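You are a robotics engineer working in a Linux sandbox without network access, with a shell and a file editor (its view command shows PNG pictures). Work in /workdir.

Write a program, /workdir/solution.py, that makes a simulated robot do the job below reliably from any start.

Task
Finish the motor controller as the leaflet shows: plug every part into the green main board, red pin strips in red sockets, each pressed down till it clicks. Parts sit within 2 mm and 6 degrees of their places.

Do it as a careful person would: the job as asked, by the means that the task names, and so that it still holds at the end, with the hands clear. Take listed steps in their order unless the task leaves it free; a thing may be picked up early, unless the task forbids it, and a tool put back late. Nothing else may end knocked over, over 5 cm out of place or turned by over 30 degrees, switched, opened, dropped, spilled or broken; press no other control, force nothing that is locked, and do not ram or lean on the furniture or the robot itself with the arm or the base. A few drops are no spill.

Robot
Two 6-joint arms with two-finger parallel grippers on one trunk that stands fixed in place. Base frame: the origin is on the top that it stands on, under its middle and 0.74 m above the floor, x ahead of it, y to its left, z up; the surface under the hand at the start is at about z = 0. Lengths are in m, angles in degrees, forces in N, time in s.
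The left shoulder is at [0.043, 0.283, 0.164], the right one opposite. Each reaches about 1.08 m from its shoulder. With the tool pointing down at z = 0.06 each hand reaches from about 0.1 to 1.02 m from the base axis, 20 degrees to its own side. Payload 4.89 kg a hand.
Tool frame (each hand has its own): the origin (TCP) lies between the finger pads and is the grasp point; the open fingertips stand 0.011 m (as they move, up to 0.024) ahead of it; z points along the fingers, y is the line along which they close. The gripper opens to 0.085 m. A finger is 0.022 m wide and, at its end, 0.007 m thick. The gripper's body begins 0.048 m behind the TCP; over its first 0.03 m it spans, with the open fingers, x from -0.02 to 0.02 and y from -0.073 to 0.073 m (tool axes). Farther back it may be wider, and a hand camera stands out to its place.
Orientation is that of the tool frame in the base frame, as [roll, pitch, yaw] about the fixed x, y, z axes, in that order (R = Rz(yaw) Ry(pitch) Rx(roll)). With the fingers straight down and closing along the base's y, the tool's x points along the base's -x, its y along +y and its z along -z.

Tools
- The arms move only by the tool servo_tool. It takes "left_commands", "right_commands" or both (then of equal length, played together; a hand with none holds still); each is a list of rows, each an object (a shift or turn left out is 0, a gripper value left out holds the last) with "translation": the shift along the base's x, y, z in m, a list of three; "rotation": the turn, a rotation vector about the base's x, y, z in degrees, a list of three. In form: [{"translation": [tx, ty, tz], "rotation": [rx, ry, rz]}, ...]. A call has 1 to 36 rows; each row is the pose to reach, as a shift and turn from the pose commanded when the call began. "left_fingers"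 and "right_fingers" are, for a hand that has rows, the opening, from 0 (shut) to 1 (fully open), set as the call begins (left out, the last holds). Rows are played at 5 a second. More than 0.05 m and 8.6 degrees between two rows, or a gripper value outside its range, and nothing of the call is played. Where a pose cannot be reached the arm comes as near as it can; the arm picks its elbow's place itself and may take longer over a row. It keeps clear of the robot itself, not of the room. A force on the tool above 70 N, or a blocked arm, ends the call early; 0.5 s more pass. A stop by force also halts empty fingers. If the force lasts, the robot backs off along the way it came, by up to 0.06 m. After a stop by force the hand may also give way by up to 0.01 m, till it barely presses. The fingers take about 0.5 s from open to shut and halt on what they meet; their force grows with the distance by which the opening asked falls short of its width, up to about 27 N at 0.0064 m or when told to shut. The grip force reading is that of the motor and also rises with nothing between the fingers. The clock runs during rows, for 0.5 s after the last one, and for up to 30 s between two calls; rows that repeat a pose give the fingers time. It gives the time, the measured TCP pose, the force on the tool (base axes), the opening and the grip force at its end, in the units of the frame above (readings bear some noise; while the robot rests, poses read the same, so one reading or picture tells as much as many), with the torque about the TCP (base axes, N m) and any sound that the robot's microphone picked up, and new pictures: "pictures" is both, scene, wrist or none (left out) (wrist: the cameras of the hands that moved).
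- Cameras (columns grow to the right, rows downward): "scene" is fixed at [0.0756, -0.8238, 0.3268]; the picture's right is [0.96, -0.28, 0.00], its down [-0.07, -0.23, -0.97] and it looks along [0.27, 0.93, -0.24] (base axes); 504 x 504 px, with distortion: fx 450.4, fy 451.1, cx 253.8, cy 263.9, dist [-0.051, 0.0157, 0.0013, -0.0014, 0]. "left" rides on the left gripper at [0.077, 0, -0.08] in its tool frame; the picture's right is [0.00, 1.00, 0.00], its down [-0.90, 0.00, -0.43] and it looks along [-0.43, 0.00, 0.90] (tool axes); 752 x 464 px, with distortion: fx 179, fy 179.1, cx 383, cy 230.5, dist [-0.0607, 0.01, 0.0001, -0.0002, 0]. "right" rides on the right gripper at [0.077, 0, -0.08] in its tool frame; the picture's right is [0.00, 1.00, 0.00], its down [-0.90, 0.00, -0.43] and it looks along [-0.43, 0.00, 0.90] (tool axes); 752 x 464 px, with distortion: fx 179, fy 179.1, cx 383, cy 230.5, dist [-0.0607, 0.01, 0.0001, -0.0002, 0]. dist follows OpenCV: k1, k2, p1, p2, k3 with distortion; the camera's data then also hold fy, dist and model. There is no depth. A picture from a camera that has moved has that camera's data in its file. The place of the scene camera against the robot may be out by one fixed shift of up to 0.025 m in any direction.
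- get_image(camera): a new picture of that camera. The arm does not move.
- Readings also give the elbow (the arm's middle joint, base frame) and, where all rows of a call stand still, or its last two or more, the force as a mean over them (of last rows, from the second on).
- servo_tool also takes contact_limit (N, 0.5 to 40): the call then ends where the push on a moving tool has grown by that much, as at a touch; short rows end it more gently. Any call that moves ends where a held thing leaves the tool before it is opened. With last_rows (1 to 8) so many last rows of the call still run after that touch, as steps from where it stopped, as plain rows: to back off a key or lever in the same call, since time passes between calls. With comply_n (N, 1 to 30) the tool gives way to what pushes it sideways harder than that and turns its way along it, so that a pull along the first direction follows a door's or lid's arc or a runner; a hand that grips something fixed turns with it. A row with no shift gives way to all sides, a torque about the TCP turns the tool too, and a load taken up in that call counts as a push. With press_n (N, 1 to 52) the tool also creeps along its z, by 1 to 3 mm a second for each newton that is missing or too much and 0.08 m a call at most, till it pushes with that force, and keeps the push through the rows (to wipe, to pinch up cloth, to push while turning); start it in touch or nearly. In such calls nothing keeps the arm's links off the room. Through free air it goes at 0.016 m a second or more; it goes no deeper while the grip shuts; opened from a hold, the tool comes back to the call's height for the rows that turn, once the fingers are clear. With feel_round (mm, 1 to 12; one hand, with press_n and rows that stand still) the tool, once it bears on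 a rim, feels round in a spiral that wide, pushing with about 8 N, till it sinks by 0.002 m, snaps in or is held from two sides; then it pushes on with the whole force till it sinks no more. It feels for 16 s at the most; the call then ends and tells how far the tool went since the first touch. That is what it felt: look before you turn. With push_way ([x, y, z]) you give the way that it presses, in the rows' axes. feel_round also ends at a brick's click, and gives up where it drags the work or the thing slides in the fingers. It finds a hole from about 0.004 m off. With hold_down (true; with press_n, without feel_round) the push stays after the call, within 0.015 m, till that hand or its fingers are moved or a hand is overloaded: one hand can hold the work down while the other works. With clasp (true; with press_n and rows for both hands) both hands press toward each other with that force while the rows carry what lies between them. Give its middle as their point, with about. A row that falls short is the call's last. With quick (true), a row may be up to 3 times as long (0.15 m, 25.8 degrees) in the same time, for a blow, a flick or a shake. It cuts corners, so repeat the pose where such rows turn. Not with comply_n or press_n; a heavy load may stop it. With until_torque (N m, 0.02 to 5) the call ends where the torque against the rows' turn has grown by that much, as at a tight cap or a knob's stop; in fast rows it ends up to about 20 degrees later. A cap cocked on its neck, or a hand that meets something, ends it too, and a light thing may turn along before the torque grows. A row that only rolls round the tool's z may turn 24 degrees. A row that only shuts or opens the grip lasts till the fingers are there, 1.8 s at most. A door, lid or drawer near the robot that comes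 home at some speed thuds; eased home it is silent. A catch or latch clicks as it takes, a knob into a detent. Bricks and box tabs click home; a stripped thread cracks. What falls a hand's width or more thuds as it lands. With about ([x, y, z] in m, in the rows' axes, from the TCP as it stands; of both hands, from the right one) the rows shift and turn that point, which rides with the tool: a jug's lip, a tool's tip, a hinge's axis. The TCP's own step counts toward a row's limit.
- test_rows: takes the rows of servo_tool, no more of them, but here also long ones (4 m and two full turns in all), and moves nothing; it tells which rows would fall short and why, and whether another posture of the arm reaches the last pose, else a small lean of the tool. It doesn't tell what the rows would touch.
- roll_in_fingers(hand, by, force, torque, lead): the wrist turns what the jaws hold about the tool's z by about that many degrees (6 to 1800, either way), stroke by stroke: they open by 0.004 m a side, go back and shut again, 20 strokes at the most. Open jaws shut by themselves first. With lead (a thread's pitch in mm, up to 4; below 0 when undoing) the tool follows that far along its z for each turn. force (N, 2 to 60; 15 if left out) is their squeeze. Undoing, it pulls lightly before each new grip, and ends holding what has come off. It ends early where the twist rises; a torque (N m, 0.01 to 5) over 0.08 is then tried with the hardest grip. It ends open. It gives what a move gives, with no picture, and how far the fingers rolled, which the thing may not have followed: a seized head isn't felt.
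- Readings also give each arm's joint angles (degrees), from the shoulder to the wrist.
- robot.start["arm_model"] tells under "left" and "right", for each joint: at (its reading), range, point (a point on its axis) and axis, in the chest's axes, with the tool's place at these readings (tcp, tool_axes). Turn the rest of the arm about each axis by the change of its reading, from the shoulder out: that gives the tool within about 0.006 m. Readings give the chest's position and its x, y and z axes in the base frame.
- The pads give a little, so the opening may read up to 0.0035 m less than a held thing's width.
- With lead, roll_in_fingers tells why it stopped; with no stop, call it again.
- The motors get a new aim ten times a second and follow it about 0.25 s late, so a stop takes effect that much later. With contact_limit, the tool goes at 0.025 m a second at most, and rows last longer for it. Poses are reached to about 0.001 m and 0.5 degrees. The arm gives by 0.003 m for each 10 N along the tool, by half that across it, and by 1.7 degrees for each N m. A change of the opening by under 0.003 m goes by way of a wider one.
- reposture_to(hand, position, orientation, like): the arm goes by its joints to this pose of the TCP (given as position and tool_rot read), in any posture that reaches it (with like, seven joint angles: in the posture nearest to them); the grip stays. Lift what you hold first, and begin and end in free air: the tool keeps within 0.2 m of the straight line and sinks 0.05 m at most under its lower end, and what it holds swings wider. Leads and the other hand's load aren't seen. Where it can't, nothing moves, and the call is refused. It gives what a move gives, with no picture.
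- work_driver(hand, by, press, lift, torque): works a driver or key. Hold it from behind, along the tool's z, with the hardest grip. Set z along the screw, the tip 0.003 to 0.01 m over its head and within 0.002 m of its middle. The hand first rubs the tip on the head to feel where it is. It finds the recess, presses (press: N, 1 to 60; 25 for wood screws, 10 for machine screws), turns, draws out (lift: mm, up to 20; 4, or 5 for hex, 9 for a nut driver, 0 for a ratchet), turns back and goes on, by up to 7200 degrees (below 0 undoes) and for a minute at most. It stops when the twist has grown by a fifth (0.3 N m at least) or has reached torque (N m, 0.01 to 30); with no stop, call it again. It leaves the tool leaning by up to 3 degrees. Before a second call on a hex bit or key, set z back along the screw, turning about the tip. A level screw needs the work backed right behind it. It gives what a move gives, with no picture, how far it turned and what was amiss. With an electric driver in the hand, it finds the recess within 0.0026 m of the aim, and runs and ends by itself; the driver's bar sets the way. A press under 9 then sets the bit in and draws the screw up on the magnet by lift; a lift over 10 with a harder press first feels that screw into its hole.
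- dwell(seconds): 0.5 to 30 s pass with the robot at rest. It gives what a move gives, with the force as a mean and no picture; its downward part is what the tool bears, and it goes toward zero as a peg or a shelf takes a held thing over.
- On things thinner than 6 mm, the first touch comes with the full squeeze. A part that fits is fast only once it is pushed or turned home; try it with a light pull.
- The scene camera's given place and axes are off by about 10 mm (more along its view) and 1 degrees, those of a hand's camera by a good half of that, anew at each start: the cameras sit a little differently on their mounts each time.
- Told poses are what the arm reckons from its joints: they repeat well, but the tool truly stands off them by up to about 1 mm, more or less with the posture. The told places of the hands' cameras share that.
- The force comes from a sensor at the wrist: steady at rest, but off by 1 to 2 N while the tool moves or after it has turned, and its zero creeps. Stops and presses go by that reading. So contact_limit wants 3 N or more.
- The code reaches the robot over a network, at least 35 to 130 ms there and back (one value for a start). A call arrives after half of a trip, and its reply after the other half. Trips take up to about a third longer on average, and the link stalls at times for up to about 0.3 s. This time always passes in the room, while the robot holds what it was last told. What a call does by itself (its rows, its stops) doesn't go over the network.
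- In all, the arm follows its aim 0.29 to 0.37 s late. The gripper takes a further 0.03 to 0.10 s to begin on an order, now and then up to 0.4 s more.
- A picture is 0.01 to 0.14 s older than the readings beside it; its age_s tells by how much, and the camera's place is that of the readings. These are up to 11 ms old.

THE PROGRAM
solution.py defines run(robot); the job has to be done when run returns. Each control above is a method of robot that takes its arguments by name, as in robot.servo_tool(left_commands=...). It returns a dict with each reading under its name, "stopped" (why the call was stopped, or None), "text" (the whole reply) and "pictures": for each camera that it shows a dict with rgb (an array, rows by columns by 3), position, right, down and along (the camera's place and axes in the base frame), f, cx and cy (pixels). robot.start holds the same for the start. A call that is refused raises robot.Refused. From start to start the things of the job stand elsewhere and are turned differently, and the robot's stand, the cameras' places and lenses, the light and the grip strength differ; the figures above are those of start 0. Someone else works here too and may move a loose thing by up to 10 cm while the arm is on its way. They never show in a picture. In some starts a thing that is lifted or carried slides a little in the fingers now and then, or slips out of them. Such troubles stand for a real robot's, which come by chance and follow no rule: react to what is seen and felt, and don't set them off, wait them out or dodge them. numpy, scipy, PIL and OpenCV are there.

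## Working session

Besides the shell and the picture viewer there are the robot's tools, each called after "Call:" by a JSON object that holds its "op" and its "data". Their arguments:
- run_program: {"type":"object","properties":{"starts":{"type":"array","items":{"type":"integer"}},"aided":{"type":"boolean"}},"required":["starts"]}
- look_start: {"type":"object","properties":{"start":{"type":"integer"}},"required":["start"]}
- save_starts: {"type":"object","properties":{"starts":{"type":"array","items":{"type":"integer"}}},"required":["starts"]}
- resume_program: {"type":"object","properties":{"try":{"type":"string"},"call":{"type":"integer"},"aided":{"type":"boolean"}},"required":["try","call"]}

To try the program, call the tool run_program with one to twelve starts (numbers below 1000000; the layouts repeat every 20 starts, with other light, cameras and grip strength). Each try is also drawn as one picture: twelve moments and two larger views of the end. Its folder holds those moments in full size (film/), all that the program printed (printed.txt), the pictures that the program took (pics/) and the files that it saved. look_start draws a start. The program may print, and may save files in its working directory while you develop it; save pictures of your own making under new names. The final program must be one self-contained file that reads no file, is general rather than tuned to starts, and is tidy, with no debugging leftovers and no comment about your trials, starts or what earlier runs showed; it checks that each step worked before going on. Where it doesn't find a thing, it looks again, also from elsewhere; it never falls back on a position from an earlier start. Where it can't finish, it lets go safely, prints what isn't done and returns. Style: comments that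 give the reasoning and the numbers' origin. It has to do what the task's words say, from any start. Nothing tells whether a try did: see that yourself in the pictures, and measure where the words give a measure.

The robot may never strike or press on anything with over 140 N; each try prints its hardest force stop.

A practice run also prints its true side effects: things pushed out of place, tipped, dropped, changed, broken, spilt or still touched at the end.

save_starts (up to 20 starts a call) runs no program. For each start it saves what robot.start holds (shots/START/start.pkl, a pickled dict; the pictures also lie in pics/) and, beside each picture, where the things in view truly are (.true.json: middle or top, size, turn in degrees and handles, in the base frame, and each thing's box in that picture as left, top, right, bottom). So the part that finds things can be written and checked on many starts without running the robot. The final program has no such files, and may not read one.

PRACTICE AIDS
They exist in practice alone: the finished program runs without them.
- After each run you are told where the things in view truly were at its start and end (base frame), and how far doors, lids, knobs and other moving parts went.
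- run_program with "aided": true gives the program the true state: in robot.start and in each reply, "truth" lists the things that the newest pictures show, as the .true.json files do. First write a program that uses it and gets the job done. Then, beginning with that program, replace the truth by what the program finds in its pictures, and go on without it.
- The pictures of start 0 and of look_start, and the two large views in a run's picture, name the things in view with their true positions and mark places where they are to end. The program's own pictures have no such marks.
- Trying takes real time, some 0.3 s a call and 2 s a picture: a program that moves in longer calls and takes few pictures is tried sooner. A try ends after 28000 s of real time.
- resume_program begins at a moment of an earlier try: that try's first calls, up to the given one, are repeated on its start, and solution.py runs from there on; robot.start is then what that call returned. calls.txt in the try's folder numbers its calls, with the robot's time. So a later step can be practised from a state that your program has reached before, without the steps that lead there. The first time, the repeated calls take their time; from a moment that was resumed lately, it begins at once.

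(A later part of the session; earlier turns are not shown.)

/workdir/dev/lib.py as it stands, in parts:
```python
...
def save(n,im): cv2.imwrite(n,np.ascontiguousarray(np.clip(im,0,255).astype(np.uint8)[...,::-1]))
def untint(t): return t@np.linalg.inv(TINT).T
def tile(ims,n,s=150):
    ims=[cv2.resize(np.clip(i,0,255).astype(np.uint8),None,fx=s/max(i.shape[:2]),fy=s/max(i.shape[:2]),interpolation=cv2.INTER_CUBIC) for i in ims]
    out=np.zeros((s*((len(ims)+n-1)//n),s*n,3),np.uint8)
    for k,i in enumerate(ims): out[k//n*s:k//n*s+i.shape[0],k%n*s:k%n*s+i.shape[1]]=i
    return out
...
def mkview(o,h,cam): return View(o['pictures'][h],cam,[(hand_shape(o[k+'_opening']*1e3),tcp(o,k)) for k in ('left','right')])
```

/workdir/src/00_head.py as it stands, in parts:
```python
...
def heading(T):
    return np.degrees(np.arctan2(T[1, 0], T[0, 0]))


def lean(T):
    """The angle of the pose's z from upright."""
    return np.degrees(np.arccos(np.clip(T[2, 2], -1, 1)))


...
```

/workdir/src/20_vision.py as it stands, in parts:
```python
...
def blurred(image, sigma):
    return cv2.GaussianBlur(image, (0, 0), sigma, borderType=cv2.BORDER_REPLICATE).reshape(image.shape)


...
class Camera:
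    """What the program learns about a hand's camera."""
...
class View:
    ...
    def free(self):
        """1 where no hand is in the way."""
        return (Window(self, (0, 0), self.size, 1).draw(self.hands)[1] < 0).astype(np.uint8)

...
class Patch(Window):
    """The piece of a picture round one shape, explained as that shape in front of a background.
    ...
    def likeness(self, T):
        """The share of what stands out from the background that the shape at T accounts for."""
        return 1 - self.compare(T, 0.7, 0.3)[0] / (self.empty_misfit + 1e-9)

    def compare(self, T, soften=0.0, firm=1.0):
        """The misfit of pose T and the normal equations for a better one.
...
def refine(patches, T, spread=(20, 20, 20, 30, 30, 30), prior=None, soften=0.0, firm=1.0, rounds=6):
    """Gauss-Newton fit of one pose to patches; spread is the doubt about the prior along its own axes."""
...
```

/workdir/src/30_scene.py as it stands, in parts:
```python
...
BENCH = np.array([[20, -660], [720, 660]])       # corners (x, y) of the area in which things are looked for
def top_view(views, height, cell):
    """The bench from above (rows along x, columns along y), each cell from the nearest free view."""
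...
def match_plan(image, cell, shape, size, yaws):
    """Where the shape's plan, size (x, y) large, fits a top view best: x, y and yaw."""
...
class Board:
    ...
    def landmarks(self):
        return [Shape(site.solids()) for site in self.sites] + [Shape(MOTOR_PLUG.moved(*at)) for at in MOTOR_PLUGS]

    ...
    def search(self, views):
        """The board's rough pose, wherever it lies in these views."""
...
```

```bash
cd /workdir && cat src/20_vision.py src/30_scene.py
```

```text
# ------------------------------------------------------------------ pictures

# Colours are compared as brightness and two colour differences. Glare and shade
# change mainly the brightness, so that counts for less.
TINT = np.array([[0.2, 0.2, 0.2], [0.8, -0.8, 0.0], [-0.4, -0.4, 0.8]], np.float32) / 255
PAINT_TINTS = np.array(list(PAINTS.values()), np.float32) @ TINT.T
BLUR = 0.65              # px, the cameras' usual softness
RAYS = 3                 # rays along each side of a pixel when a shape is drawn


def blurred(image, sigma):
    return cv2.GaussianBlur(image, (0, 0), sigma, borderType=cv2.BORDER_REPLICATE).reshape(image.shape)


@dataclass
class Camera:
    """What the program learns about a hand's camera."""
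    mount: np.ndarray = field(default_factory=pose)               # its true pose in its told one
    gain: np.ndarray = field(default_factory=lambda: np.ones(3))  # undoes the colour cast


class View:
    """One picture, with the hands (shape, pose) that may hide things in it."""

    def __init__(self, picture, camera, hands):
        self.rgb, self.camera, self.hands = picture["rgb"], camera, hands
        axes = np.array([picture["right"], picture["down"], picture["along"]]).T
        self.told = pose(np.array(picture["position"]) * 1000, Rotation.from_matrix(axes).as_matrix())
        self.focal = np.array([picture["f"], picture.get("fy", picture["f"])])
        self.centre = np.array([picture["cx"], picture["cy"]])
        self.lens = picture.get("dist", np.zeros(5))
        self.size = np.array(self.rgb.shape[1::-1])

    @property
    def pose(self):
        return self.told @ self.camera.mount

    @cached_property
    def free(self):
        """1 where no hand is in the way."""
        return (Window(self, (0, 0), self.size, 1).draw(self.hands)[1] < 0).astype(np.uint8)

    def radial(self, r2):
        k1, k2, _, _, k3 = self.lens
        return 1 + r2 * (k1 + r2 * (k2 + r2 * k3))

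    def tangential(self, flat):
        p = np.array([self.lens[3], self.lens[2]])
        return 2 * flat * (flat @ p)[..., None] + p * (flat ** 2).sum(-1, keepdims=True)

    def lens_pixels(self, points):
        """Pixels of points given in the camera's frame."""
        flat = points[..., :2] / np.maximum(points[..., 2:], 1.0)
        r2 = (flat ** 2).sum(-1, keepdims=True)
        flat = flat / np.sqrt(np.maximum(r2 / 25, 1))     # far outside, the lens formula no longer holds
        return (flat * self.radial(np.minimum(r2, 9)) + self.tangential(flat)) * self.focal + self.centre

    def pixels(self, points):
        return self.lens_pixels(apply(inv(self.pose), points))

    def rays(self, pixels):
        """Directions in the camera's frame, with z = 1."""
        true = np.linspace(0, 3, 300)
        stretch = self.radial(true ** 2)
        seen = (pixels - self.centre) / self.focal
        seen = seen - self.tangential(seen)
        flat = seen / np.interp(np.linalg.norm(seen, axis=-1), np.maximum.accumulate(true * stretch), stretch)[..., None]
        return np.concatenate([flat, np.ones_like(flat[..., :1])], -1).astype(np.float32)

    def on_level(self, pixels, height):
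        """Where the pixels' rays meet a level plane."""
        T = self.pose
        rays = self.rays(pixels) @ T[:3, :3].T
        return T[:3, 3] + rays * (height - T[2, 3]) / np.minimum(rays[..., 2:], -1e-3)

    def tints(self, rgb):
        return (rgb * self.camera.gain).astype(np.float32) @ TINT.T


class Window:
    """A rectangle of a picture into which shapes are drawn by casting rays."""

    def __init__(self, view, low, high, fine):
        self.view, self.fine = view, fine
        self.low = np.clip(np.floor(low), 0, view.size - 4).astype(int)
        self.high = np.clip(np.ceil(high), self.low + 4, view.size).astype(int)
        self.width, self.height = self.high - self.low
        self.area = np.s_[self.low[1]:self.high[1], self.low[0]:self.high[0]]
        v, u = np.mgrid[:self.height * fine, :self.width * fine]
        # The rays stand on a skewed grid, so that upright edges are resolved finer than their spacing.
        du, dv = (v % fine + 0.5) / fine, 1 - (u % fine + 0.5) / fine
        self.rays = view.rays(np.stack([u + du, v + dv], -1) / fine - 0.5 + self.low)
        self.pixel = (v // fine) * self.width + u // fine

    def draw(self, things):
        """Per ray the depth and the face (3 * paint + its normal's axis, or -1) of the nearest thing."""
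        depth = np.full(self.pixel.shape, np.inf, np.float32)
        face = np.full(self.pixel.shape, -1)
        for shape, T in things:
            M = inv(self.view.pose) @ T
            spots = (self.view.lens_pixels(apply(M, shape.corners)) - self.low + 0.5) * self.fine
            slack = 1 + 0.06 * np.ptp(spots, axis=1).max(1, keepdims=True)      # the lens bends long edges
            starts = np.clip(spots.min(1) - slack, 0, depth.shape[::-1]).astype(int)
            ends = np.clip(spots.max(1) + slack, 0, depth.shape[::-1]).astype(int)
            shown = np.flatnonzero((ends > starts).all(1))
            if not len(shown):
                continue
            eye = inv(M)[:3, 3]
            rays = np.tensordot(M[:3, :3].T.astype(np.float32), self.rays, (1, 2))
            slowness = 1 / np.where(rays == 0, np.float32(1e-9), rays)
            lows = (shape.low - eye).astype(np.float32)[..., None, None]
            highs = (shape.high - eye).astype(np.float32)[..., None, None]
            for i in shown:
                box = np.s_[..., starts[i, 1]:ends[i, 1], starts[i, 0]:ends[i, 0]]
                a, b = lows[i] * slowness[box], highs[i] * slowness[box]
                enter, leave = np.minimum(a, b), np.maximum(a, b)
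                if shape.round[i]:
                    flat, middle = rays[box][:2], (lows[i] + highs[i])[:2] / 2
                    norm = (flat ** 2).sum(0) + 1e-12
                    nearest = (flat * middle).sum(0) / norm
                    inside = (highs[i, 0] - middle[0]) ** 2 - ((flat * nearest - middle) ** 2).sum(0)
                    chord = np.sign(inside) * np.sqrt(np.abs(inside) / norm)
                    enter[:2], leave[:2] = nearest - chord, nearest + chord
                near = enter.max(0)
                hit = (near < leave.min(0)) & (near < depth[box]) & (near > 0)
                np.copyto(depth[box], near, where=hit)
                np.copyto(face[box], 3 * shape.paint[i] + np.where(near == enter[2], 2, near == enter[1]), where=hit)
        return depth, face

    def shares(self, face, blur):
        """The faces that show, and the share of each in each pixel."""
        drawn = face >= 0
        faces = np.flatnonzero(np.bincount(face[drawn], minlength=1) + (not drawn.any()))
        slots = self.pixel[drawn] * len(faces) + np.searchsorted(faces, face[drawn])
        count = np.bincount(slots, minlength=self.height * self.width * len(faces))
        return faces, blurred(count.reshape(self.height, self.width, -1).astype(np.float32) / self.fine ** 2, blur)

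    def shrunk(self, image):
        return cv2.resize(image.astype(np.float32), (self.width, self.height), interpolation=cv2.INTER_AREA)


def face_tints(faces, T):
    """The colours to expect; the light comes from above, so upright faces have about half of it."""
    return PAINT_TINTS[faces // 3] * (0.55 + 0.45 * np.abs(T[2, faces % 3, None])).astype(np.float32)


class Patch(Window):
    """The piece of a picture round one shape, explained as that shape in front of a background.

    The background is the known things around, each face in a colour of its own, plus a smooth
    field for shade and glare. All colours are solved for, so the light need not be known.
    """

    def __init__(self, view, shape, T, around=(), margin=6, fine=RAYS):
        spots = view.pixels(apply(T, shape.corners.reshape(-1, 3)))
        low, high = spots.min(0) - margin, spots.max(0) + margin + 1
        super().__init__(view, low, high, fine)
        self.shape = shape
        self.seen = view.tints(view.rgb[self.area])
        self.level = np.median(self.seen, axis=(0, 1))
        self.mid_rays = self.shrunk(self.rays)
        self.behind, face = self.draw(around)
        self.behind[face // 3 == PAINT["mat"]] = np.inf
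        self.hand_depth = self.draw(view.hands)[0]
        self.ground = np.dstack([self.shares(face, BLUR)[1], self.smooth_fields()])
        depth, face = self.draw([(shape, T)])
        self.usable = blurred(self.shrunk(self.hand_depth < depth), 0.8) < 0.1
        cover = self.shrunk(face >= 0)
        in_frame = ((spots > 0) & (spots < view.size)).all(1).mean()
        self.shown = in_frame * (cover * self.usable).sum() / (cover.sum() + 1)

    def smooth_fields(self):
        """Tent functions some 12 px apart, too broad to mimic a part."""
        def tents(length):
            count = min(length // 12, 5) + 2
            return np.maximum(0, 1 - np.abs(np.linspace(0, count - 1, length)[:, None] - np.arange(count)))
        fields = tents(self.height)[:, None, :, None] * tents(self.width)[None, :, None, :]
        return fields.reshape(self.height, self.width, -1).astype(np.float32)

    def explain(self, seen, basis, expected, hold):
        """The colours with which the basis images add up to the picture; hold ties them to those expected."""
        usable = weight = self.usable.ravel().astype(np.float32)
        for _ in range(2):
            weighted = basis.T * weight
            gram = weighted @ basis + hold.T[:, :, None] * np.eye(len(hold))
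            colours = np.linalg.solve(gram, (weighted @ seen + hold * expected).T[..., None])[..., 0].T.astype(np.float32)
            error = seen - basis @ colours
            size = np.sqrt(1 + (error ** 2).sum(1) / OUTLIER ** 2)
            used, weight = weight, usable / size
        misfit = 2 * OUTLIER ** 2 * usable @ (size - 1) + (hold * (colours - expected) ** 2).sum()
        return misfit, colours, error, used, gram

    @cached_property
    def empty_misfit(self):
        """The misfit of the background alone."""
        basis = blurred(self.ground, 0.7).reshape(-1, self.ground.shape[-1])
        nothing = np.zeros((basis.shape[1], 3))
        return self.explain(blurred(self.seen, 0.7).reshape(-1, 3) - self.level, basis, nothing, nothing + 0.3)[0]

    def likeness(self, T):
        """The share of what stands out from the background that the shape at T accounts for."""
        return 1 - self.compare(T, 0.7, 0.3)[0] / (self.empty_misfit + 1e-9)

    def compare(self, T, soften=0.0, firm=1.0):
        """The misfit of pose T and the normal equations for a better one.

        soften (px) blurs both sides, which widens the pull; firm is how much the paints' own colours count.
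        """
        blur = np.hypot(BLUR, soften)
        depth, face = self.draw([(self.shape, T)])
        face[depth > self.behind + 2] = -1
        faces, shares = self.shares(face, blur)
        n, cover = len(faces), shares.sum(-1, keepdims=True)
        seen, ground = (blurred(self.seen, soften), blurred(self.ground, soften)) if soften else (self.seen, self.ground)
        basis = np.dstack([shares, (1 - cover) * ground]).reshape(cover.size, -1)
        expected = np.zeros((basis.shape[1], 3))
        expected[:n] = face_tints(faces, T) - self.level
        hold = np.full(expected.shape, 0.3)
        hold[:n] += firm * shares[self.usable].sum(0)[:, None] * [0.15, 0.7, 0.7]
        misfit, colours, error, weight, gram = self.explain(seen.reshape(-1, 3) - self.level, basis, expected, hold)

        # How the picture changes with each of the six small steps of the pose.
        M = inv(self.view.pose) @ T
        drawn = face >= 0
        reach = (blurred(self.shrunk(np.where(drawn, depth, 0)), blur + 0.5) + 1e-4 * M[2, 3]) / (
            blurred(self.shrunk(drawn), blur + 0.5) + 1e-4)
        points = apply(inv(M), self.mid_rays * reach[..., None]).reshape(-1, 3)
        front, back = shares @ colours[:n], ground @ colours[n:]
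        slopes = [(np.gradient(cover, axis=a) * back - np.gradient(front, axis=a)).reshape(-1, 3) for a in (1, 0)]
        spacing = np.array([np.diff(self.mid_rays[..., :2], axis=a).mean((0, 1)) for a in (1, 0)])
        along = (M[:2, :3] - self.mid_rays.reshape(-1, 3)[:, :2, None] * M[2, :3]) / reach.reshape(-1, 1, 1)
        flow = np.concatenate([along, np.radians(np.cross(points[:, None], along))], -1)
        change = (np.stack(slopes, -1) @ np.linalg.inv(spacing).T @ flow).astype(np.float32).transpose(1, 0, 2)
        mixed = (basis.T * weight) @ change
        stiffness = sum((c.T * weight) @ c - m.T @ np.linalg.solve(g, m) for c, m, g in zip(change, mixed, gram))
        pull = np.einsum("cpk,pc->k", change, error * weight[:, None])
        self.model = (basis @ colours + self.level).reshape(self.seen.shape)
        return misfit, stiffness, pull


OUTLIER = 0.04           # a colour error beyond this (10 grey levels) counts less and less
NOISE = 0.08             # colour error of a pixel, set high because neighbours share theirs


@dataclass
class Fit:
    pose: np.ndarray
    misfit: float
    sureness: np.ndarray     # inverse covariance of a step from the pose


def refine(patches, T, spread=(20, 20, 20, 30, 30, 30), prior=None, soften=0.0, firm=1.0, rounds=6):
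    """Gauss-Newton fit of one pose to patches; spread is the doubt about the prior along its own axes."""
    prior = T if prior is None else prior
    spring = np.diag(1.0 / np.square(spread))
    for _ in range(rounds):
        misfit, stiffness, pull = map(sum, zip(*(p.compare(T, soften, firm) for p in patches)))
        sureness = stiffness / NOISE ** 2 + spring
        step = np.linalg.solve(sureness, pull / NOISE ** 2 + spring @ step_between(T, prior))
        T = nudged(T, step / max(1, np.abs(step / [3, 3, 3, 10, 10, 10]).max()))
        if step @ stiffness @ step < NOISE ** 2 * 0.3:
            break
    return Fit(T, misfit, sureness)


# ------------------------------------------------------------------ board, mat and leaflet

BENCH = np.array([[20, -660], [720, 660]])       # corners (x, y) of the area in which things are looked for


def top_view(views, height, cell):
    """The bench from above (rows along x, columns along y), each cell from the nearest free view."""
    points = np.stack(np.meshgrid(*(np.arange(a, b, cell) for a, b in BENCH.T), height, indexing="ij"), -1)[:, :, 0]
    image, nearest = np.zeros(points.shape, np.float32), np.full(points.shape[:2], np.inf)
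    for view in views:
        spots = view.pixels(points).astype(np.float32)
        distance = np.linalg.norm(points - view.pose[:3, 3], axis=-1)
        better = (distance < nearest) & (cv2.remap(view.free, spots, None, cv2.INTER_NEAREST) > 0)
        rgb = cv2.remap(blurred(view.rgb, cell / 3), spots, None, cv2.INTER_LINEAR, borderMode=cv2.BORDER_REPLICATE)
        image[better], nearest[better] = view.tints(rgb[better]), distance[better]
    unseen = np.isinf(nearest)
    return image[tuple(ndimage.distance_transform_edt(unseen, return_distances=False, return_indices=True))]


def match_plan(image, cell, shape, size, yaws):
    """Where the shape's plan, size (x, y) large, fits a top view best: x, y and yaw."""
    order = np.argsort(shape.high[:, 2])
    best = (-np.inf,)
    for yaw in yaws:
        T = turn(z=yaw)
        half = np.ceil(np.abs(T[:2, :2]) @ size / 2 / cell).astype(int)
        plan = np.zeros((*(2 * half + 1) * 4, 4), np.float32)
        for i in order:
            outline = (apply(T, shape.corners[i, [0, 2, 6, 4]])[:, :2] / cell + half) * 4 + 1.5
            cv2.fillConvexPoly(plan, np.rint(outline[:, ::-1]).astype(np.int32), [*PAINT_TINTS[shape.paint[i]].tolist(), 1])
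        plan = cv2.resize(plan, None, fx=0.25, fy=0.25, interpolation=cv2.INTER_AREA)
        plan = plan[..., :3] - plan[..., 3:] * plan[..., :3].sum((0, 1)) / plan[..., 3].sum()
        _, score, _, at = cv2.minMaxLoc(cv2.matchTemplate(image, plan, cv2.TM_CCORR))
        best = max(best, (score, *(BENCH[0] + (at[::-1] + half) * cell), yaw))
    return best[1:]


@dataclass(eq=False)
class Site:
    """One socket of the board."""
    kind: Kind
    place: tuple
    filled: bool = False

    def solids(self):
        return self.kind.socket.moved(*self.place) + (self.kind.shape.moved(*self.place) if self.filled else [])


class Board:
    def __init__(self):
        self.sites = [Site(kind, place) for kind in KINDS for place in kind.places]
        self.pose = None

    def landmarks(self):
        return [Shape(site.solids()) for site in self.sites] + [Shape(MOTOR_PLUG.moved(*at)) for at in MOTOR_PLUGS]

    def shape(self):
        return Shape(BOARD_PLATES.solids, *(mark.solids for mark in self.landmarks()))

    def seat(self, site):
        return self.pose @ shift(*site.place)

    def search(self, views):
        """The board's rough pose, wherever it lies in these views."""
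        shape, size = self.shape(), BOARD_PLATES.size[:2]
        _, _, yaw = match_plan(top_view(views, SOCKET_TOP - 4, 5), 5, shape, size, range(0, 180, 6))
        # The green oblong gives the yaw but for a half turn; the sockets, seen without the green, settle that.
        image = top_view(views, SOCKET_TOP, 2.5)
        x, y, yaw = match_plan(image - blurred(image, 3), 2.5, shape, size, np.add.outer([yaw, yaw + 180], row(9, 2)).ravel())
        return shift(x, y, SOCKET_TOP) @ turn(z=yaw)

    def fit(self, view, T):
        """The board's pose in one view from a guess within a few mm, or None if it isn't there."""
        marks = self.landmarks()
        for soften, margin, fine in ((2.0, 10, 1), (1.0, 6, 2), (0.0, 4, RAYS)):
            patches = [p for p in (Patch(view, mark, T, (), margin, fine) for mark in marks) if p.shown > 0.8]
            if len(patches) < 4:
                return None
            T = refine(patches, T, (10, 10, 3, 1, 1, 5), soften=soften, firm=0.03 + soften / 2).pose
        return T if np.median([p.likeness(T) for p in patches]) > 0.5 else None


def calibrate(camera, sightings):
    """Finds the camera's mount from the board's pose in views from several sides; returns the board's pose."""
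    seen = [(view.told, inv(view.pose) @ T) for view, T in sightings]
    first = sightings[0][1]

    def errors(x):
        mount, board = nudged(pose(), x[:6]), nudged(first, x[6:])
        # Told camera places scatter by about 0.2 mm and their axes by 0.05 degrees.
        rows = [step_between(told @ mount, board @ inv(M)) / np.repeat([0.2, 0.07], 3) for told, M in seen]
        return np.r_[np.ravel(rows), x[:6] / np.repeat([6, 1], 3), (board[2, 3] - SOCKET_TOP) / 0.5]

    solution = least_squares(errors, np.zeros(12), loss="soft_l1", f_scale=2)
    camera.mount = nudged(pose(), solution.x[:6])
    camera.res = solution.fun
    return nudged(first, solution.x[6:])
```

```bash
cd /workdir && cat dev/lib.py dev/t_cal.py dev/collect.py dev/arm.py
```

```text
import os;os.environ['OPENBLAS_NUM_THREADS']='1'
import glob,pickle,time,sys
for _f in sorted(glob.glob('/workdir/src/*.py')): exec(compile(open(_f).read(),_f,'exec'))
np.set_printoptions(precision=2,suppress=True,linewidth=170)
def save(n,im): cv2.imwrite(n,np.ascontiguousarray(np.clip(im,0,255).astype(np.uint8)[...,::-1]))
def untint(t): return t@np.linalg.inv(TINT).T
def tile(ims,n,s=150):
    ims=[cv2.resize(np.clip(i,0,255).astype(np.uint8),None,fx=s/max(i.shape[:2]),fy=s/max(i.shape[:2]),interpolation=cv2.INTER_CUBIC) for i in ims]
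    out=np.zeros((s*((len(ims)+n-1)//n),s*n,3),np.uint8)
    for k,i in enumerate(ims): out[k//n*s:k//n*s+i.shape[0],k%n*s:k%n*s+i.shape[1]]=i
    return out
def tcp(o,h): return pose(np.array(o[h+'_position'])*1e3,Rotation.from_euler('xyz',o[h+'_tool_rot'],degrees=True).as_matrix())
def moved(s,x,y,z=0): return Shape([(p,l+[x,y,z],h+[x,y,z],r) for p,l,h,r in s.solids])
def tune(make,x,groups,its=3,d=.25,spread=(2,2,2,3,3,3),sig=1.):
    """groups: list of [patches,pose]; joint GN over shape numbers and poses by finite differences"""
    names=list(x);v=np.array([x[k] for k in names],float);v0=v.copy()
    def sh(v): return make(**dict(zip(names,v)))
    def res(P,s,T):
        r=[]
        for p in P: p.shape=s;p.compare(T,0,.02);r.append(((p.seen-p.model)*p.usable[...,None]).reshape(-1,3))
        return np.vstack(r)
    for it in range(its):
        H=np.eye(len(v))*(NOISE/sig)**2;g=H@(v0-v);s0=sh(v);S=[(sh(v+e*d),sh(v-e*d)) for e in np.eye(len(v))]
        for G in groups:
            P=G[0]
            for p in P:p.shape=s0
            G[1]=T=refine(P,G[1],spread,firm=.02).pose;r=res(P,s0,T);w=np.repeat((1+(r*r).sum(1)/OUTLIER**2)**-.5,3)
            J=np.array([(res(P,b,T)-res(P,a,T)).ravel()/2/d for a,b in S]+[(res(P,s0,nudged(T,-e))-res(P,s0,nudged(T,e))).ravel()/2/e.max() for e in np.diag([.25]*3+[1]*3)])
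            A=(J*w)@J.T;b=(J*w)@r.ravel();n=len(v);A[n:,n:]+=np.diag(NOISE**2/np.square(spread));K=A[:n,n:]@np.linalg.inv(A[n:,n:])
            H+=A[:n,:n]-K@A[n:,:n];g+=b[:n]-K@b[n:]
        v=v+np.clip(np.linalg.solve(H,g),-1,1)
    for G in groups: res(G[0],sh(v),G[1])
    return {k:round(float(a),2) for k,a in zip(names,v)}
def mkview(o,h,cam): return View(o['pictures'][h],cam,[(hand_shape(o[k+'_opening']*1e3),tcp(o,k)) for k in ('left','right')])
exec(open('/workdir/dev/lib.py').read())
for d in sys.argv[1:]:
    o=pickle.load(open(d+'/out.pkl','rb'));res={}
    for h in ('left','right'):
        t=time.time();cam=Camera();b=Board();V=[mkview(r,h,cam) for r in o[h]]
        T=b.search(V[1:2]);t1=time.time()-t;S=[]
        for v in V:
            F=b.fit(v,T)
            if F is None: print('miss',end=' ');F=b.fit(v,b.search([v]))
            if F is not None: S.append((v,F));T=calibrate(cam,S)
        print(d[-7:],h[0],len(S),step_between(pose(),cam.mount),T[:3,3],'%.2f %.2f'%(heading(T),lean(T)),'rms %.2f'%cam.res.std(),'like %.2f'%np.median([Patch(v,m,F).likeness(F) for m in b.landmarks()]),'t %.1f %.1f'%(t1,time.time()-t))
        res[h]=(cam.mount,T)
    pickle.dump(res,open('dev/cal_'+d.split('/')[-1]+'.pkl','wb'))
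exec(open('/workdir/src/00_head.py').read())
import pickle,time
class Arm:
    def __init__(s,robot,h):
        s.r=robot;s.h=h;s.sg=1 if h=='left' else -1;s.base=np.array([60,420.*s.sg]);s.aim=s.meas(robot.start)
    def meas(s,o): return pose(np.array(o[s.h+'_position'])*1e3,Rotation.from_euler('xyz',o[s.h+'_tool_rot'],degrees=True).as_matrix())
    def az(s,T):
        d=T[:2,3]-242*T[:2,2]-s.base
        return np.degrees(np.arctan2(d[1],d[0])+s.sg*np.arcsin(min(1,127/np.linalg.norm(d))))
    def co(s,T):
        v=swing(-UP,T[:3,2]);a=s.az(T)
        return np.r_[T[:3,3],v[:2],a+wrap(heading(inv(turn(*v))@T@DOWN)-a)]
    def rows(s,*way):
        c=s.co(s.aim);out=[]
        for T in way:
            e=s.co(T);d=e-c;n=int(max(np.linalg.norm(d[:3])/48,np.linalg.norm(d[3:])/8.3))+1
            for i in range(1,n+1):
                q=c+d*i/n;P=shift(*q[:3])@turn(*q[3:5])@turn(z=q[5])@DOWN
                out.append(dict(translation=((P-s.aim)[:3,3]/1e3).tolist(),rotation=turn_between(s.aim,P).tolist()))
            c=e
        return out
def go(robot,moves,**k):
    rows={a:a.rows(*w) for a,w in moves.items()};n=max(map(len,rows.values()))+1
    o=robot.servo_tool(**{a.h+'_commands':r+r[-1:]*(n-len(r)) for a,r in rows.items()},**k)
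    for a,w in moves.items():
        d,an=apart(w[-1],a.meas(o));a.aim=w[-1] if d<2 and an<.6 else a.meas(o)
        if d>=2: print('short',a.h,w[-1][:3,3],[l[:200] for l in o['text'].split('\n') if 'reach' in l or 'stop' in l])
    return o
def run(robot):
    t0=time.time()
    L,R=Arm(robot,'left'),Arm(robot,'right');out=dict(survey=[],left=[],right=[],parts=[])
    for x,y in ((520,140),(290,140),(330,370),(520,400)):
        out['survey'].append(go(robot,{a:[tool_down(x,y*a.sg,140)] for a in (L,R)},pictures='wrist',left_fingers=.4,right_fingers=.4))
    th={(t['name'],tuple(t['centre'])):t for o in out['survey'] for t in o['truth']}
    b=np.array([t for t in th.values() if 'main' in t['name']][0]['centre'])*1e3
    todo=[t for t in th.values() if not any(w in t['name'] for w in ('main','leaflet','mat'))]
    for a,other in ((L,R),(R,L)):
        for yaw in (-100,-10,70):
            T=turn(z=yaw*a.sg)@DOWN
            out[a.h].append(go(robot,{a:[placed(T,[b[0],b[1],90])@shift(x=-70)],other:[tool_down(420,other.sg*520,250)]},pictures='wrist'))
            out[a.h][-1]['pictures'].pop(other.h)
        def mine(t):
            c=np.array(t['centre'][:2])*1e3;own=L if c[1]>0 else R
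            return (own is a)==(np.linalg.norm(c-own.base)>250)
        for t in sorted(filter(mine,todo),key=lambda t:t['centre'][1]*a.sg):
            c=np.array(t['centre'])*1e3
            out['parts'].append((t,a.h,[go(robot,{a:[tool_down(c[0]+(15 if c[0]<480 else -10),c[1]+d*a.sg,75)]},pictures='wrist') for d in (-45,45)]))
        if a is L:
            go(robot,{a:[tool_down(420,400,200)]})
            if abs(b[0]-327)<1:
                for r in (170,190,210,230,250):
                    o=robot.test_rows(left_commands=a.rows(tool_down(60+r*.85,420-r*.527,100),tool_down(60+r*.85,420-r*.527,35)));print(r,o)
    pickle.dump(out,open('out.pkl','wb'));print('T',t0%1e4,time.time()-t0)
import numpy as np, pickle
from scipy.spatial.transform import Rotation as Rot
def rpy(r): return Rot.from_euler('xyz', r, degrees=True).as_matrix()
DOWN=np.diag([-1.,1,-1])
def Rz(a): return Rot.from_euler('z',a,degrees=True).as_matrix()
def Ry(a): return Rot.from_euler('y',a,degrees=True).as_matrix()
def Rx(a): return Rot.from_euler('x',a,degrees=True).as_matrix()
KNOWN=('time','left_','right_','chest','left joints','right joints')
class A:
    def __init__(s,robot,h):
        s.r=robot;s.h=h;s.p=np.array(robot.start[h+'_position']);s.R=rpy(robot.start[h+'_tool_rot'])
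    def go(s,p=None,R=None,f=None,step=.04,hold=1,tag='',**k):
        p=s.p if p is None else np.array(p,float);R=s.R if R is None else R
        d=p-s.p;rv=Rot.from_matrix(R@s.R.T).as_rotvec(degrees=True)
        n=max(1,int(np.ceil(max(np.linalg.norm(d)/step,np.linalg.norm(rv)/8))))
        rows=[dict(translation=(d*i/n).tolist(),rotation=(rv*i/n).tolist()) for i in list(range(1,n+1))+[n]*hold]
        if f is not None:k[s.h+'_fingers']=f/.085
        o=s.r.servo_tool(**{s.h+'_commands':rows},**k);s.p=p;s.R=R;h=s.h
        ex=[l[:110] for l in o['text'].split('\n') if not l.startswith(KNOWN) and 'as much as' not in l]
        if tag or ex: print(tag,h[0],o['time'],'cmd',(p*1e3).round(1),'err',((o[h+'_position']-p)*1e3).round(1),Rot.from_matrix(rpy(o[h+'_tool_rot'])@R.T).as_rotvec(degrees=True).round(1),'F',o[h+'_force'],'op',o[h+'_opening'],o[h+'_gripper_force'],'STOP' if o['stopped'] else '',ex or '')
        m=np.array(o[h+'_position'])
        if "row's line" in o['text']: s.p=p+d*((m-p)@d)/(d@d)
        elif o['stopped'] or 'press_n' in k or 'out of reach' in o['text']: s.p=m;s.R=rpy(o[h+'_tool_rot'])
        return o
def thing(o,n,i=0): return [t for t in o['truth'] if n in t['name']][i]
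```

View /workdir/start0/pics/000_scene.png

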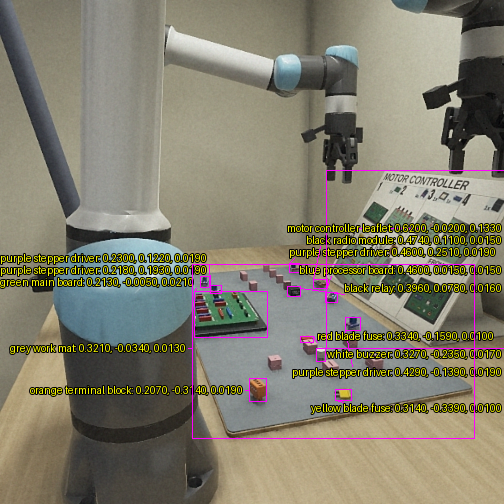

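View /workdir/start0/pics/000_left.png

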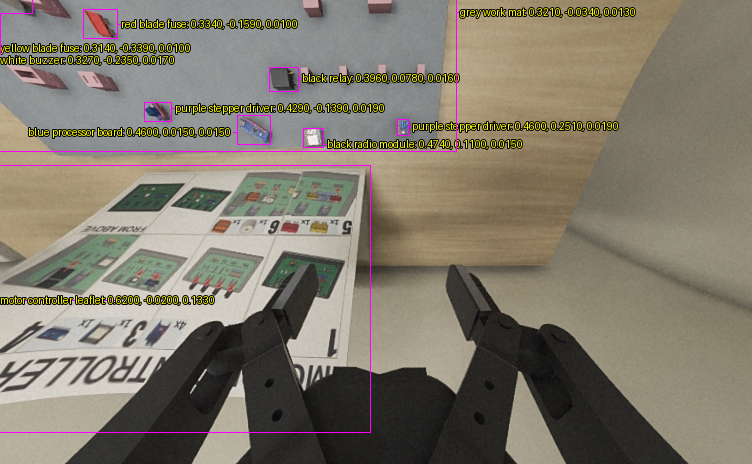

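```bash
cd /workdir && ls runs/007_start1 runs/007_start1/pics | head -80; ls shots shots/1 shots/1/pics; cat shots/1/pics/*left*.true.json | head -c 2500
```

```text
runs/007_start1:
calls.txt
film
film.png
out.pkl
pics
printed.txt
solution.py

runs/007_start1/pics:
000_left.json
000_left.png
000_right.json
000_right.png
000_scene.json
000_scene.png
001_left.json
001_left.png
001_right.json
001_right.png
002_left.json
002_left.png
002_right.json
002_right.png
003_left.json
003_left.png
003_right.json
003_right.png
005_left.json
005_left.png
005_right.json
005_right.png
006_left.json
006_left.png
006_right.json
006_right.png
008_left.json
008_left.png
008_right.json
008_right.png
009_left.json
009_left.png
009_right.json
009_right.png
011_left.json
011_left.png
012_left.json
012_left.png
013_left.json
013_left.png
015_left.json
015_left.png
016_left.json
016_left.png
017_left.json
017_left.png
018_left.json
018_left.png
020_left.json
020_left.png
021_left.json
021_left.png
022_left.json
022_left.png
023_left.json
023_left.png
025_left.json
025_left.png
032_left.json
032_left.png
032_right.json
032_right.png
034_left.json
034_left.png
034_right.json
034_right.png
035_left.json
035_left.png
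035_right.json
035_right.png
shots:
0
1
10
11
12
13
14
15
16
17
18
19
2
3
4
5
6
7
8
9

shots/1:
pics
start.pkl

shots/1/pics:
000_left.json
000_left.png
000_left.true.json
000_right.json
000_right.png
000_right.true.json
000_scene.json
000_scene.png
000_scene.true.json
{"time_s": 0.0, "things": [{"name": "green main board", "centre": [0.327, 0.124, 0.021], "size": [0.2, 0.144, 0.025], "yaw": -89.0, "tilt": 0, "foot_top_z": [0.008, 0.033], "box": [143, 19, 306, 141]}, {"name": "purple stepper driver", "centre": [0.207, 0.259, 0.019], "size": [0.015, 0.02, 0.021], "yaw": 10.0, "tilt": 0, "foot_top_z": [0.008, 0.029], "box": [296, -25, 314, -18]}, {"name": "purple stepper driver", "centre": [0.278, 0.264, 0.019], "size": [0.015, 0.02, 0.021], "yaw": 55.0, "tilt": 0, "foot_top_z": [0.008, 0.029], "box": [305, 26, 323, 52]}, {"name": "purple stepper driver", "centre": [0.445, -0.019, 0.019], "size": [0.015, 0.02, 0.021], "yaw": 166.0, "tilt": 0, "foot_top_z": [0.008, 0.029], "box": [167, 161, 187, 172]}, {"name": "purple stepper driver", "centre": [0.475, 0.391, 0.019], "size": [0.015, 0.02, 0.021], "yaw": -8.0, "tilt": 0, "foot_top_z": [0.008, 0.029], "box": [394, 174, 406, 185]}, {"name": "blue processor board", "centre": [0.342, 0.428, 0.015], "size": [0.046, 0.018, 0.014], "yaw": 127.0, "tilt": 0, "foot_top_z": [0.008, 0.022], "box": [412, 75, 443, 106]}, {"name": "black radio module", "centre": [0.504, 0.209, 0.01], "size": [0.025, 0.024, 0.013], "yaw": -180.0, "tilt": 149, "foot_top_z": [-0.002, 0.022], "box": [298, 188, 311, 202]}, {"name": "black relay", "centre": [0.263, -0.121, 0.016], "size": [0.023, 0.016, 0.031], "yaw": 179.0, "tilt": 90, "foot_top_z": [0.008, 0.024], "box": [-49, -21, 50, 37]}, {"name": "red blade fuse", "centre": [0.197, -0.056, 0.01], "size":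 [0.019, 0.005, 0.019], "yaw": 32.0, "tilt": 86, "foot_top_z": [0.007, 0.014]}, {"name": "yellow blade fuse", "centre": [0.37, -0.094, 0.01], "size": [0.019, 0.005, 0.019], "yaw": 138.0, "tilt": 86, "foot_top_z": [0.007, 0.014], "box": [112, 113, 128, 131]}, {"name": "orange terminal block", "centre": [0.216, 0.166, 0.019], "size": [0.021, 0.013, 0.022], "yaw": -139.0, "tilt": 0, "foot_top_z": [0.008, 0.03], "box": [223, -25, 244, -7]}, {"name": "white buzzer", "centre": [0.181, 0.043, 0.017], "size": [0.014, 0.014, 0.017], "yaw": -42.0, "tilt": 0, "foot_top_z": [0.008, 0.025]}, {"name": "motor controller leaflet", "centre": [0.609, 0.124, 0.133], "size": [0.42, 0.193, 0.265], "yaw": -90.0, "tilt": 0, "foot_top_z": [0.0, 0.265], "box": [-130, 197, 373, 443]}, {"name": "grey work mat", "centre": [0.322, 0.124, 0.013], "size": [0.68, 0.34, 0.026], "yaw": -89.0, "tilt": 0, "foot_top_z": [0.0, 0.027], "box": [-200, -125, 466, 190]}]}
```

```bash
cd /workdir && cat > dev/t1.py <<'E'
exec(open('/workdir/dev/lib.py').read())
o=pickle.load(open('runs/007_start1/out.pkl','rb'));h='left'
cam=Camera();b=Board();V=[mkview(r,h,cam) for r in o[h]]
T=b.search(V[1:2]);v=V[1];print(T[:3,3],heading(T))
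marks=b.landmarks();ims=[]
for soften, margin, fine in ((2.0, 10, 1), (1.0, 6, 2), (0.0, 4, RAYS)):
    P=[Patch(v, mark, T, (), margin, fine) for mark in marks];print([round(p.shown,2) for p in P])
    P=[p for p in P if p.shown>.8]
    T = refine(P, T, (10, 10, 3, 1, 1, 5), soften=soften, firm=0.03 + soften / 2).pose
    print(T[:3,3],heading(T),lean(T),np.array([p.likeness(T) for p in P]))
for p in P: p.compare(T,0,.03);ims+=[untint(p.seen),untint(p.model)]
t=tile(ims,8,94)
save('/tmp/a.png',np.vstack([v.rgb*(.5+.5*v.free[...,None]),t]))
E
python3 dev/t1.py
```

```text
[125.  -97.5  33.1] 180.0
[np.float64(0.0), np.float64(0.0), np.float64(0.0), np.float64(0.0), np.float64(0.0), np.float64(0.0), np.float64(0.0), np.float64(0.0), np.float64(0.0), np.float64(0.0), np.float64(0.0), np.float64(0.0), np.float64(0.0), np.float64(0.0), np.float64(0.0)]Traceback (most recent call last):
  File "/workdir/dev/t1.py", line 9, in <module>
    T = refine(P, T, (10, 10, 3, 1, 1, 5), soften=soften, firm=0.03 + soften / 2).pose
        ~~~~~~^^^^^^^^^^^^^^^^^^^^^^^^^^^^^^^^^^^^^^^^^^^^^^^^^^^^^^^^^^^^^^^^^^^
  File "/workdir/src/20_vision.py", line 257, in refine
    misfit, stiffness, pull = map(sum, zip(*(p.compare(T, soften, firm) for p in patches)))
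    ^^^^^^^^^^^^^^^^^^^^^^^
ValueError: not enough values to unpack (expected 3, got 0)
```

View /tmp/a.png

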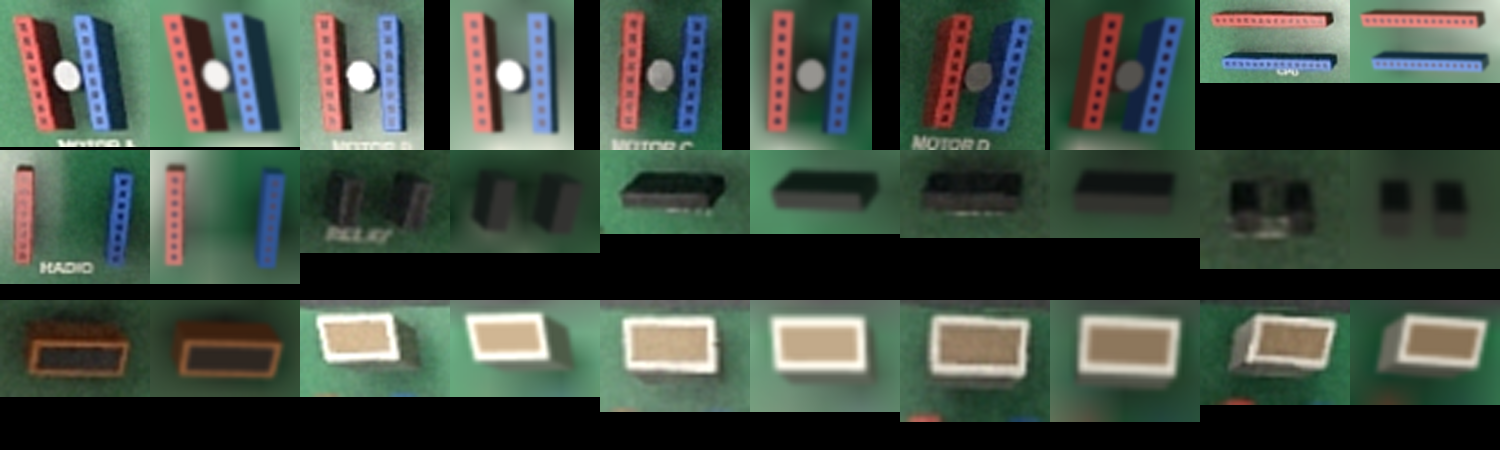

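```bash
cd /workdir && cat > dev/t1.py <<'E'
exec(open('/workdir/dev/lib.py').read())
o=pickle.load(open('runs/007_start1/out.pkl','rb'));h='left'
cam=Camera();b=Board();V=[mkview(r,h,cam) for r in o[h]]
v=V[1]
tv=untint(top_view(V[1:2],30,2))
S=[mkview(r,h,cam) for r in o['survey'] for h in ('left','right')]
tv2=untint(top_view(S,15,2))
im=np.zeros((464+350,1330,3));im[:464,:752]=v.rgb*(.5+.5*v.free[...,None]);im[464:,:660]=tv;im[464:,670:]=tv2
save('/tmp/a.png',im)
T=b.search(S);print(T[:3,3],heading(T))
E
python3 dev/t1.py
```

```text
[327.5 120.   33.1] -90.00000000000001
```

View /tmp/a.png

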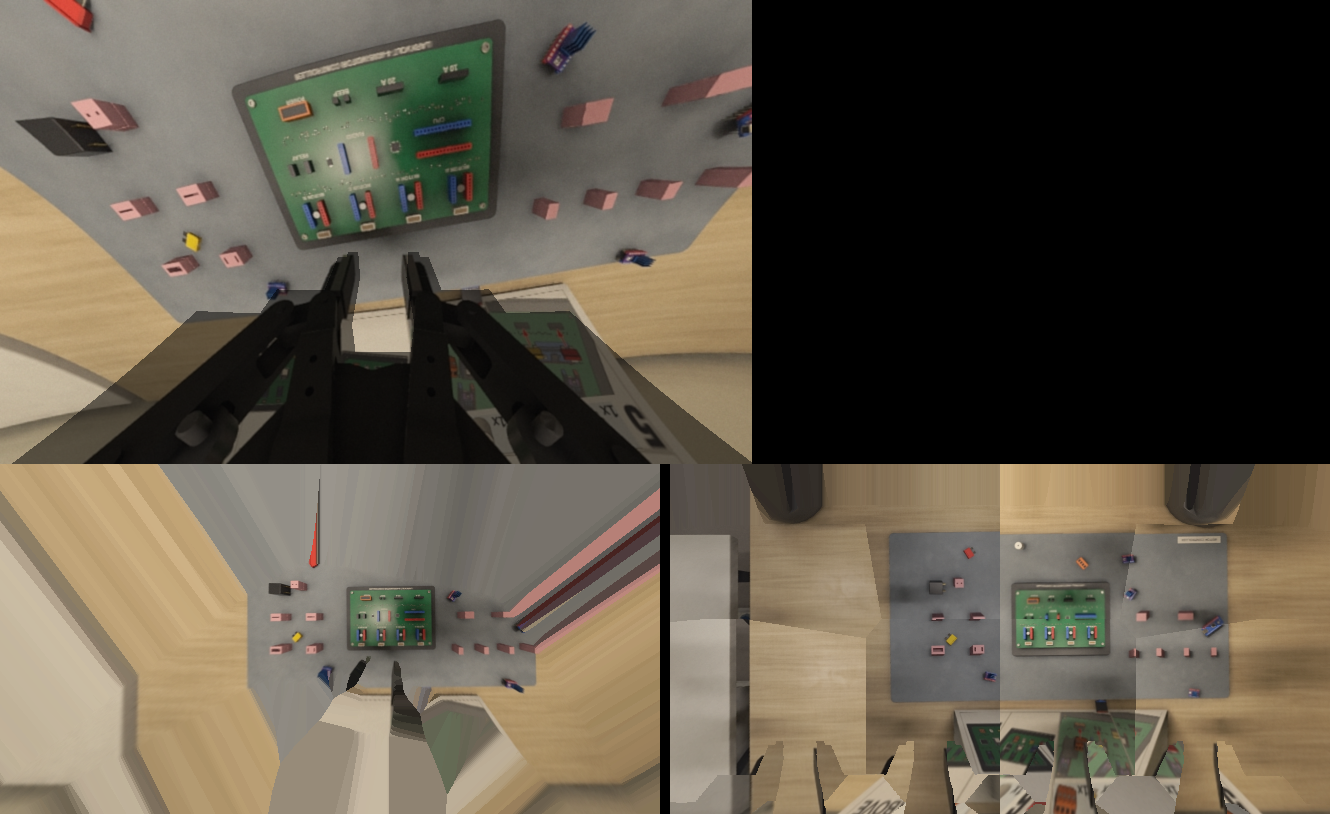

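```bash
cd /workdir && python3 - <<'E'
import re
p='src/30_scene.py';s=open(p).read()
s=s.replace('''def match_plan(image, cell, shape, size, yaws):
    """Where the shape's plan, size (x, y) large, fits a top view best: x, y and yaw."""''','''def match_plan(image, cell, shape, size, yaws, near=None):
    """Where the shape's plan, size (x, y) large, fits a top view best: x, y and yaw."""''')
s=s.replace('''        _, score, _, at = cv2.minMaxLoc(cv2.matchTemplate(image, plan, cv2.TM_CCORR))
        best = max(best, (score, *(BENCH[0] + (at[::-1] + half) * cell), yaw))
''','''        scores = cv2.matchTemplate(image, plan, cv2.TM_CCORR)
        places = BENCH[0] + (np.indices(scores.shape).reshape(2, -1).T + half) * cell
        scores = scores.ravel() if near is None else np.where(np.hypot(*(places - near).T) < 25, scores.ravel(), -np.inf)
        best = max(best, (scores.max(), *places[scores.argmax()], yaw))
''')
s=s.replace('''        _, _, yaw = match_plan(top_view''','''        *near, yaw = match_plan(top_view''')
s=s.replace('''        x, y, yaw = match_plan(image - blurred(image, 3), 2.5, shape, size, np.add.outer([yaw, yaw + 180], row(9, 2)).ravel())''','''        yaws = np.add.outer([yaw, yaw + 180], row(9, 2)).ravel()
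        x, y, yaw = match_plan(image - blurred(image, 3), 2.5, shape, size, yaws, near)''')
open(p,'w').write(s)
E
cat > dev/t1.py <<'E'
exec(open('/workdir/dev/lib.py').read())
o=pickle.load(open('runs/007_start1/out.pkl','rb'));h='left'
cam=Camera();b=Board();V=[mkview(r,h,cam) for r in o[h]]
T=b.search(V[1:2]);v=V[1];print(T[:3,3],heading(T))
marks=b.landmarks();ims=[]
for soften, margin, fine in ((2.0, 10, 1), (1.0, 6, 2), (0.0, 4, RAYS)):
    P=[Patch(v, mark, T, (), margin, fine) for mark in marks];print(np.array([p.shown for p in P]))
    P=[p for p in P if p.shown>.8]
    T = refine(P, T, (10, 10, 3, 1, 1, 5), soften=soften, firm=0.03 + soften / 2).pose
    print(T[:3,3],heading(T),lean(T),np.array([p.likeness(T) for p in P]))
for p in P: p.compare(T,0,.03);ims+=[untint(p.seen),untint(p.model)]
t=tile(ims,10,120)
save('/tmp/a.png',t)
E
python3 dev/t1.py;python3 dev/t_cal.py runs/007_*
```

```text
[125.   35.   33.1] 0.0
[0. 0. 0. 0. 0. 0. 0. 0. 0. 0. 0. 0. 0. 0. 0.]
miss miss miss Traceback (most recent call last):
  File "/workdir/dev/t1.py", line 9, in <module>
    T = refine(P, T, (10, 10, 3, 1, 1, 5), soften=soften, firm=0.03 + soften / 2).pose
        ~~~~~~^^^^^^^^^^^^^^^^^^^^^^^^^^^^^^^^^^^^^^^^^^^^^^^^^^^^^^^^^^^^^^^^^^^
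  File "/workdir/src/20_vision.py", line 257, in refine
    misfit, stiffness, pull = map(sum, zip(*(p.compare(T, soften, firm) for p in patches)))
    ^^^^^^^^^^^^^^^^^^^^^^^
ValueError: not enough values to unpack (expected 3, got 0)
Traceback (most recent call last):
  File "/workdir/dev/t_cal.py", line 11, in <module>
    print(d[-7:],h[0],len(S),step_between(pose(),cam.mount),T[:3,3],'%.2f %.2f'%(heading(T),lean(T)),'rms %.2f'%cam.res.std(),'like %.2f'%np.median([Patch(v,m,F).likeness(F) for m in b.landmarks()]),'t %.1f %.1f'%(t1,time.time()-t))
                                                                                                                ^^^^^^^
AttributeError: 'Camera' object has no attribute 'res'
```

```bash
cd /workdir && python3 - <<'E'
p='src/30_scene.py';s=open(p).read()
s=s.replace('''    unseen = np.isinf(nearest)
    return image[tuple(ndimage.distance_transform_edt(unseen, return_distances=False, return_indices=True))]
''','''    return image
''')
s=s.replace('''image, nearest = np.zeros(points.shape, np.float32), np.full''','''image, nearest = np.full(points.shape, PAINT_TINTS[PAINT["mat"]]), np.full''')
open(p,'w').write(s)
E
python3 dev/t1.py;python3 dev/t_cal.py runs/007_*
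```

```text
[290.  127.5  33.1] 89.99999999999999
[1.   1.   0.96 0.68 1.   1.   1.   0.99 0.99 0.99 1.   1.   0.56 0.   0.  ]
[289.37 127.52  29.  ] 90.41747447521657 0.481973087412724 [-10.08  -3.68  -4.74  -2.16  -4.68  -1.2   -0.42  -0.37  -0.31  -0.53 -19.96]
[1.   1.   0.99 0.74 1.   1.   1.   0.99 0.99 0.99 1.   1.   0.69 0.06 0.  ]
[289.39 127.32  26.31] 90.31835111239522 0.10324412012872403 [-13.59  -4.61  -5.14  -2.54  -7.21  -2.59  -0.8   -1.01  -0.16  -0.37 -26.57]
[1.   1.   1.   0.81 1.   1.   1.   0.99 0.99 0.99 1.   1.   0.81 0.12 0.  ]
[288.04 126.7   25.63] 89.8211250914549 1.6562371873980957 [-16.43  -5.81  -6.1  -16.46  -2.79  -6.09  -4.69  -1.35  -1.15  -0.27  -0.74 -33.81 -45.43]
miss miss miss Traceback (most recent call last):
  File "/workdir/dev/t_cal.py", line 11, in <module>
    print(d[-7:],h[0],len(S),step_between(pose(),cam.mount),T[:3,3],'%.2f %.2f'%(heading(T),lean(T)),'rms %.2f'%cam.res.std(),'like %.2f'%np.median([Patch(v,m,F).likeness(F) for m in b.landmarks()]),'t %.1f %.1f'%(t1,time.time()-t))
                                                                                                                ^^^^^^^
AttributeError: 'Camera' object has no attribute 'res'
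```

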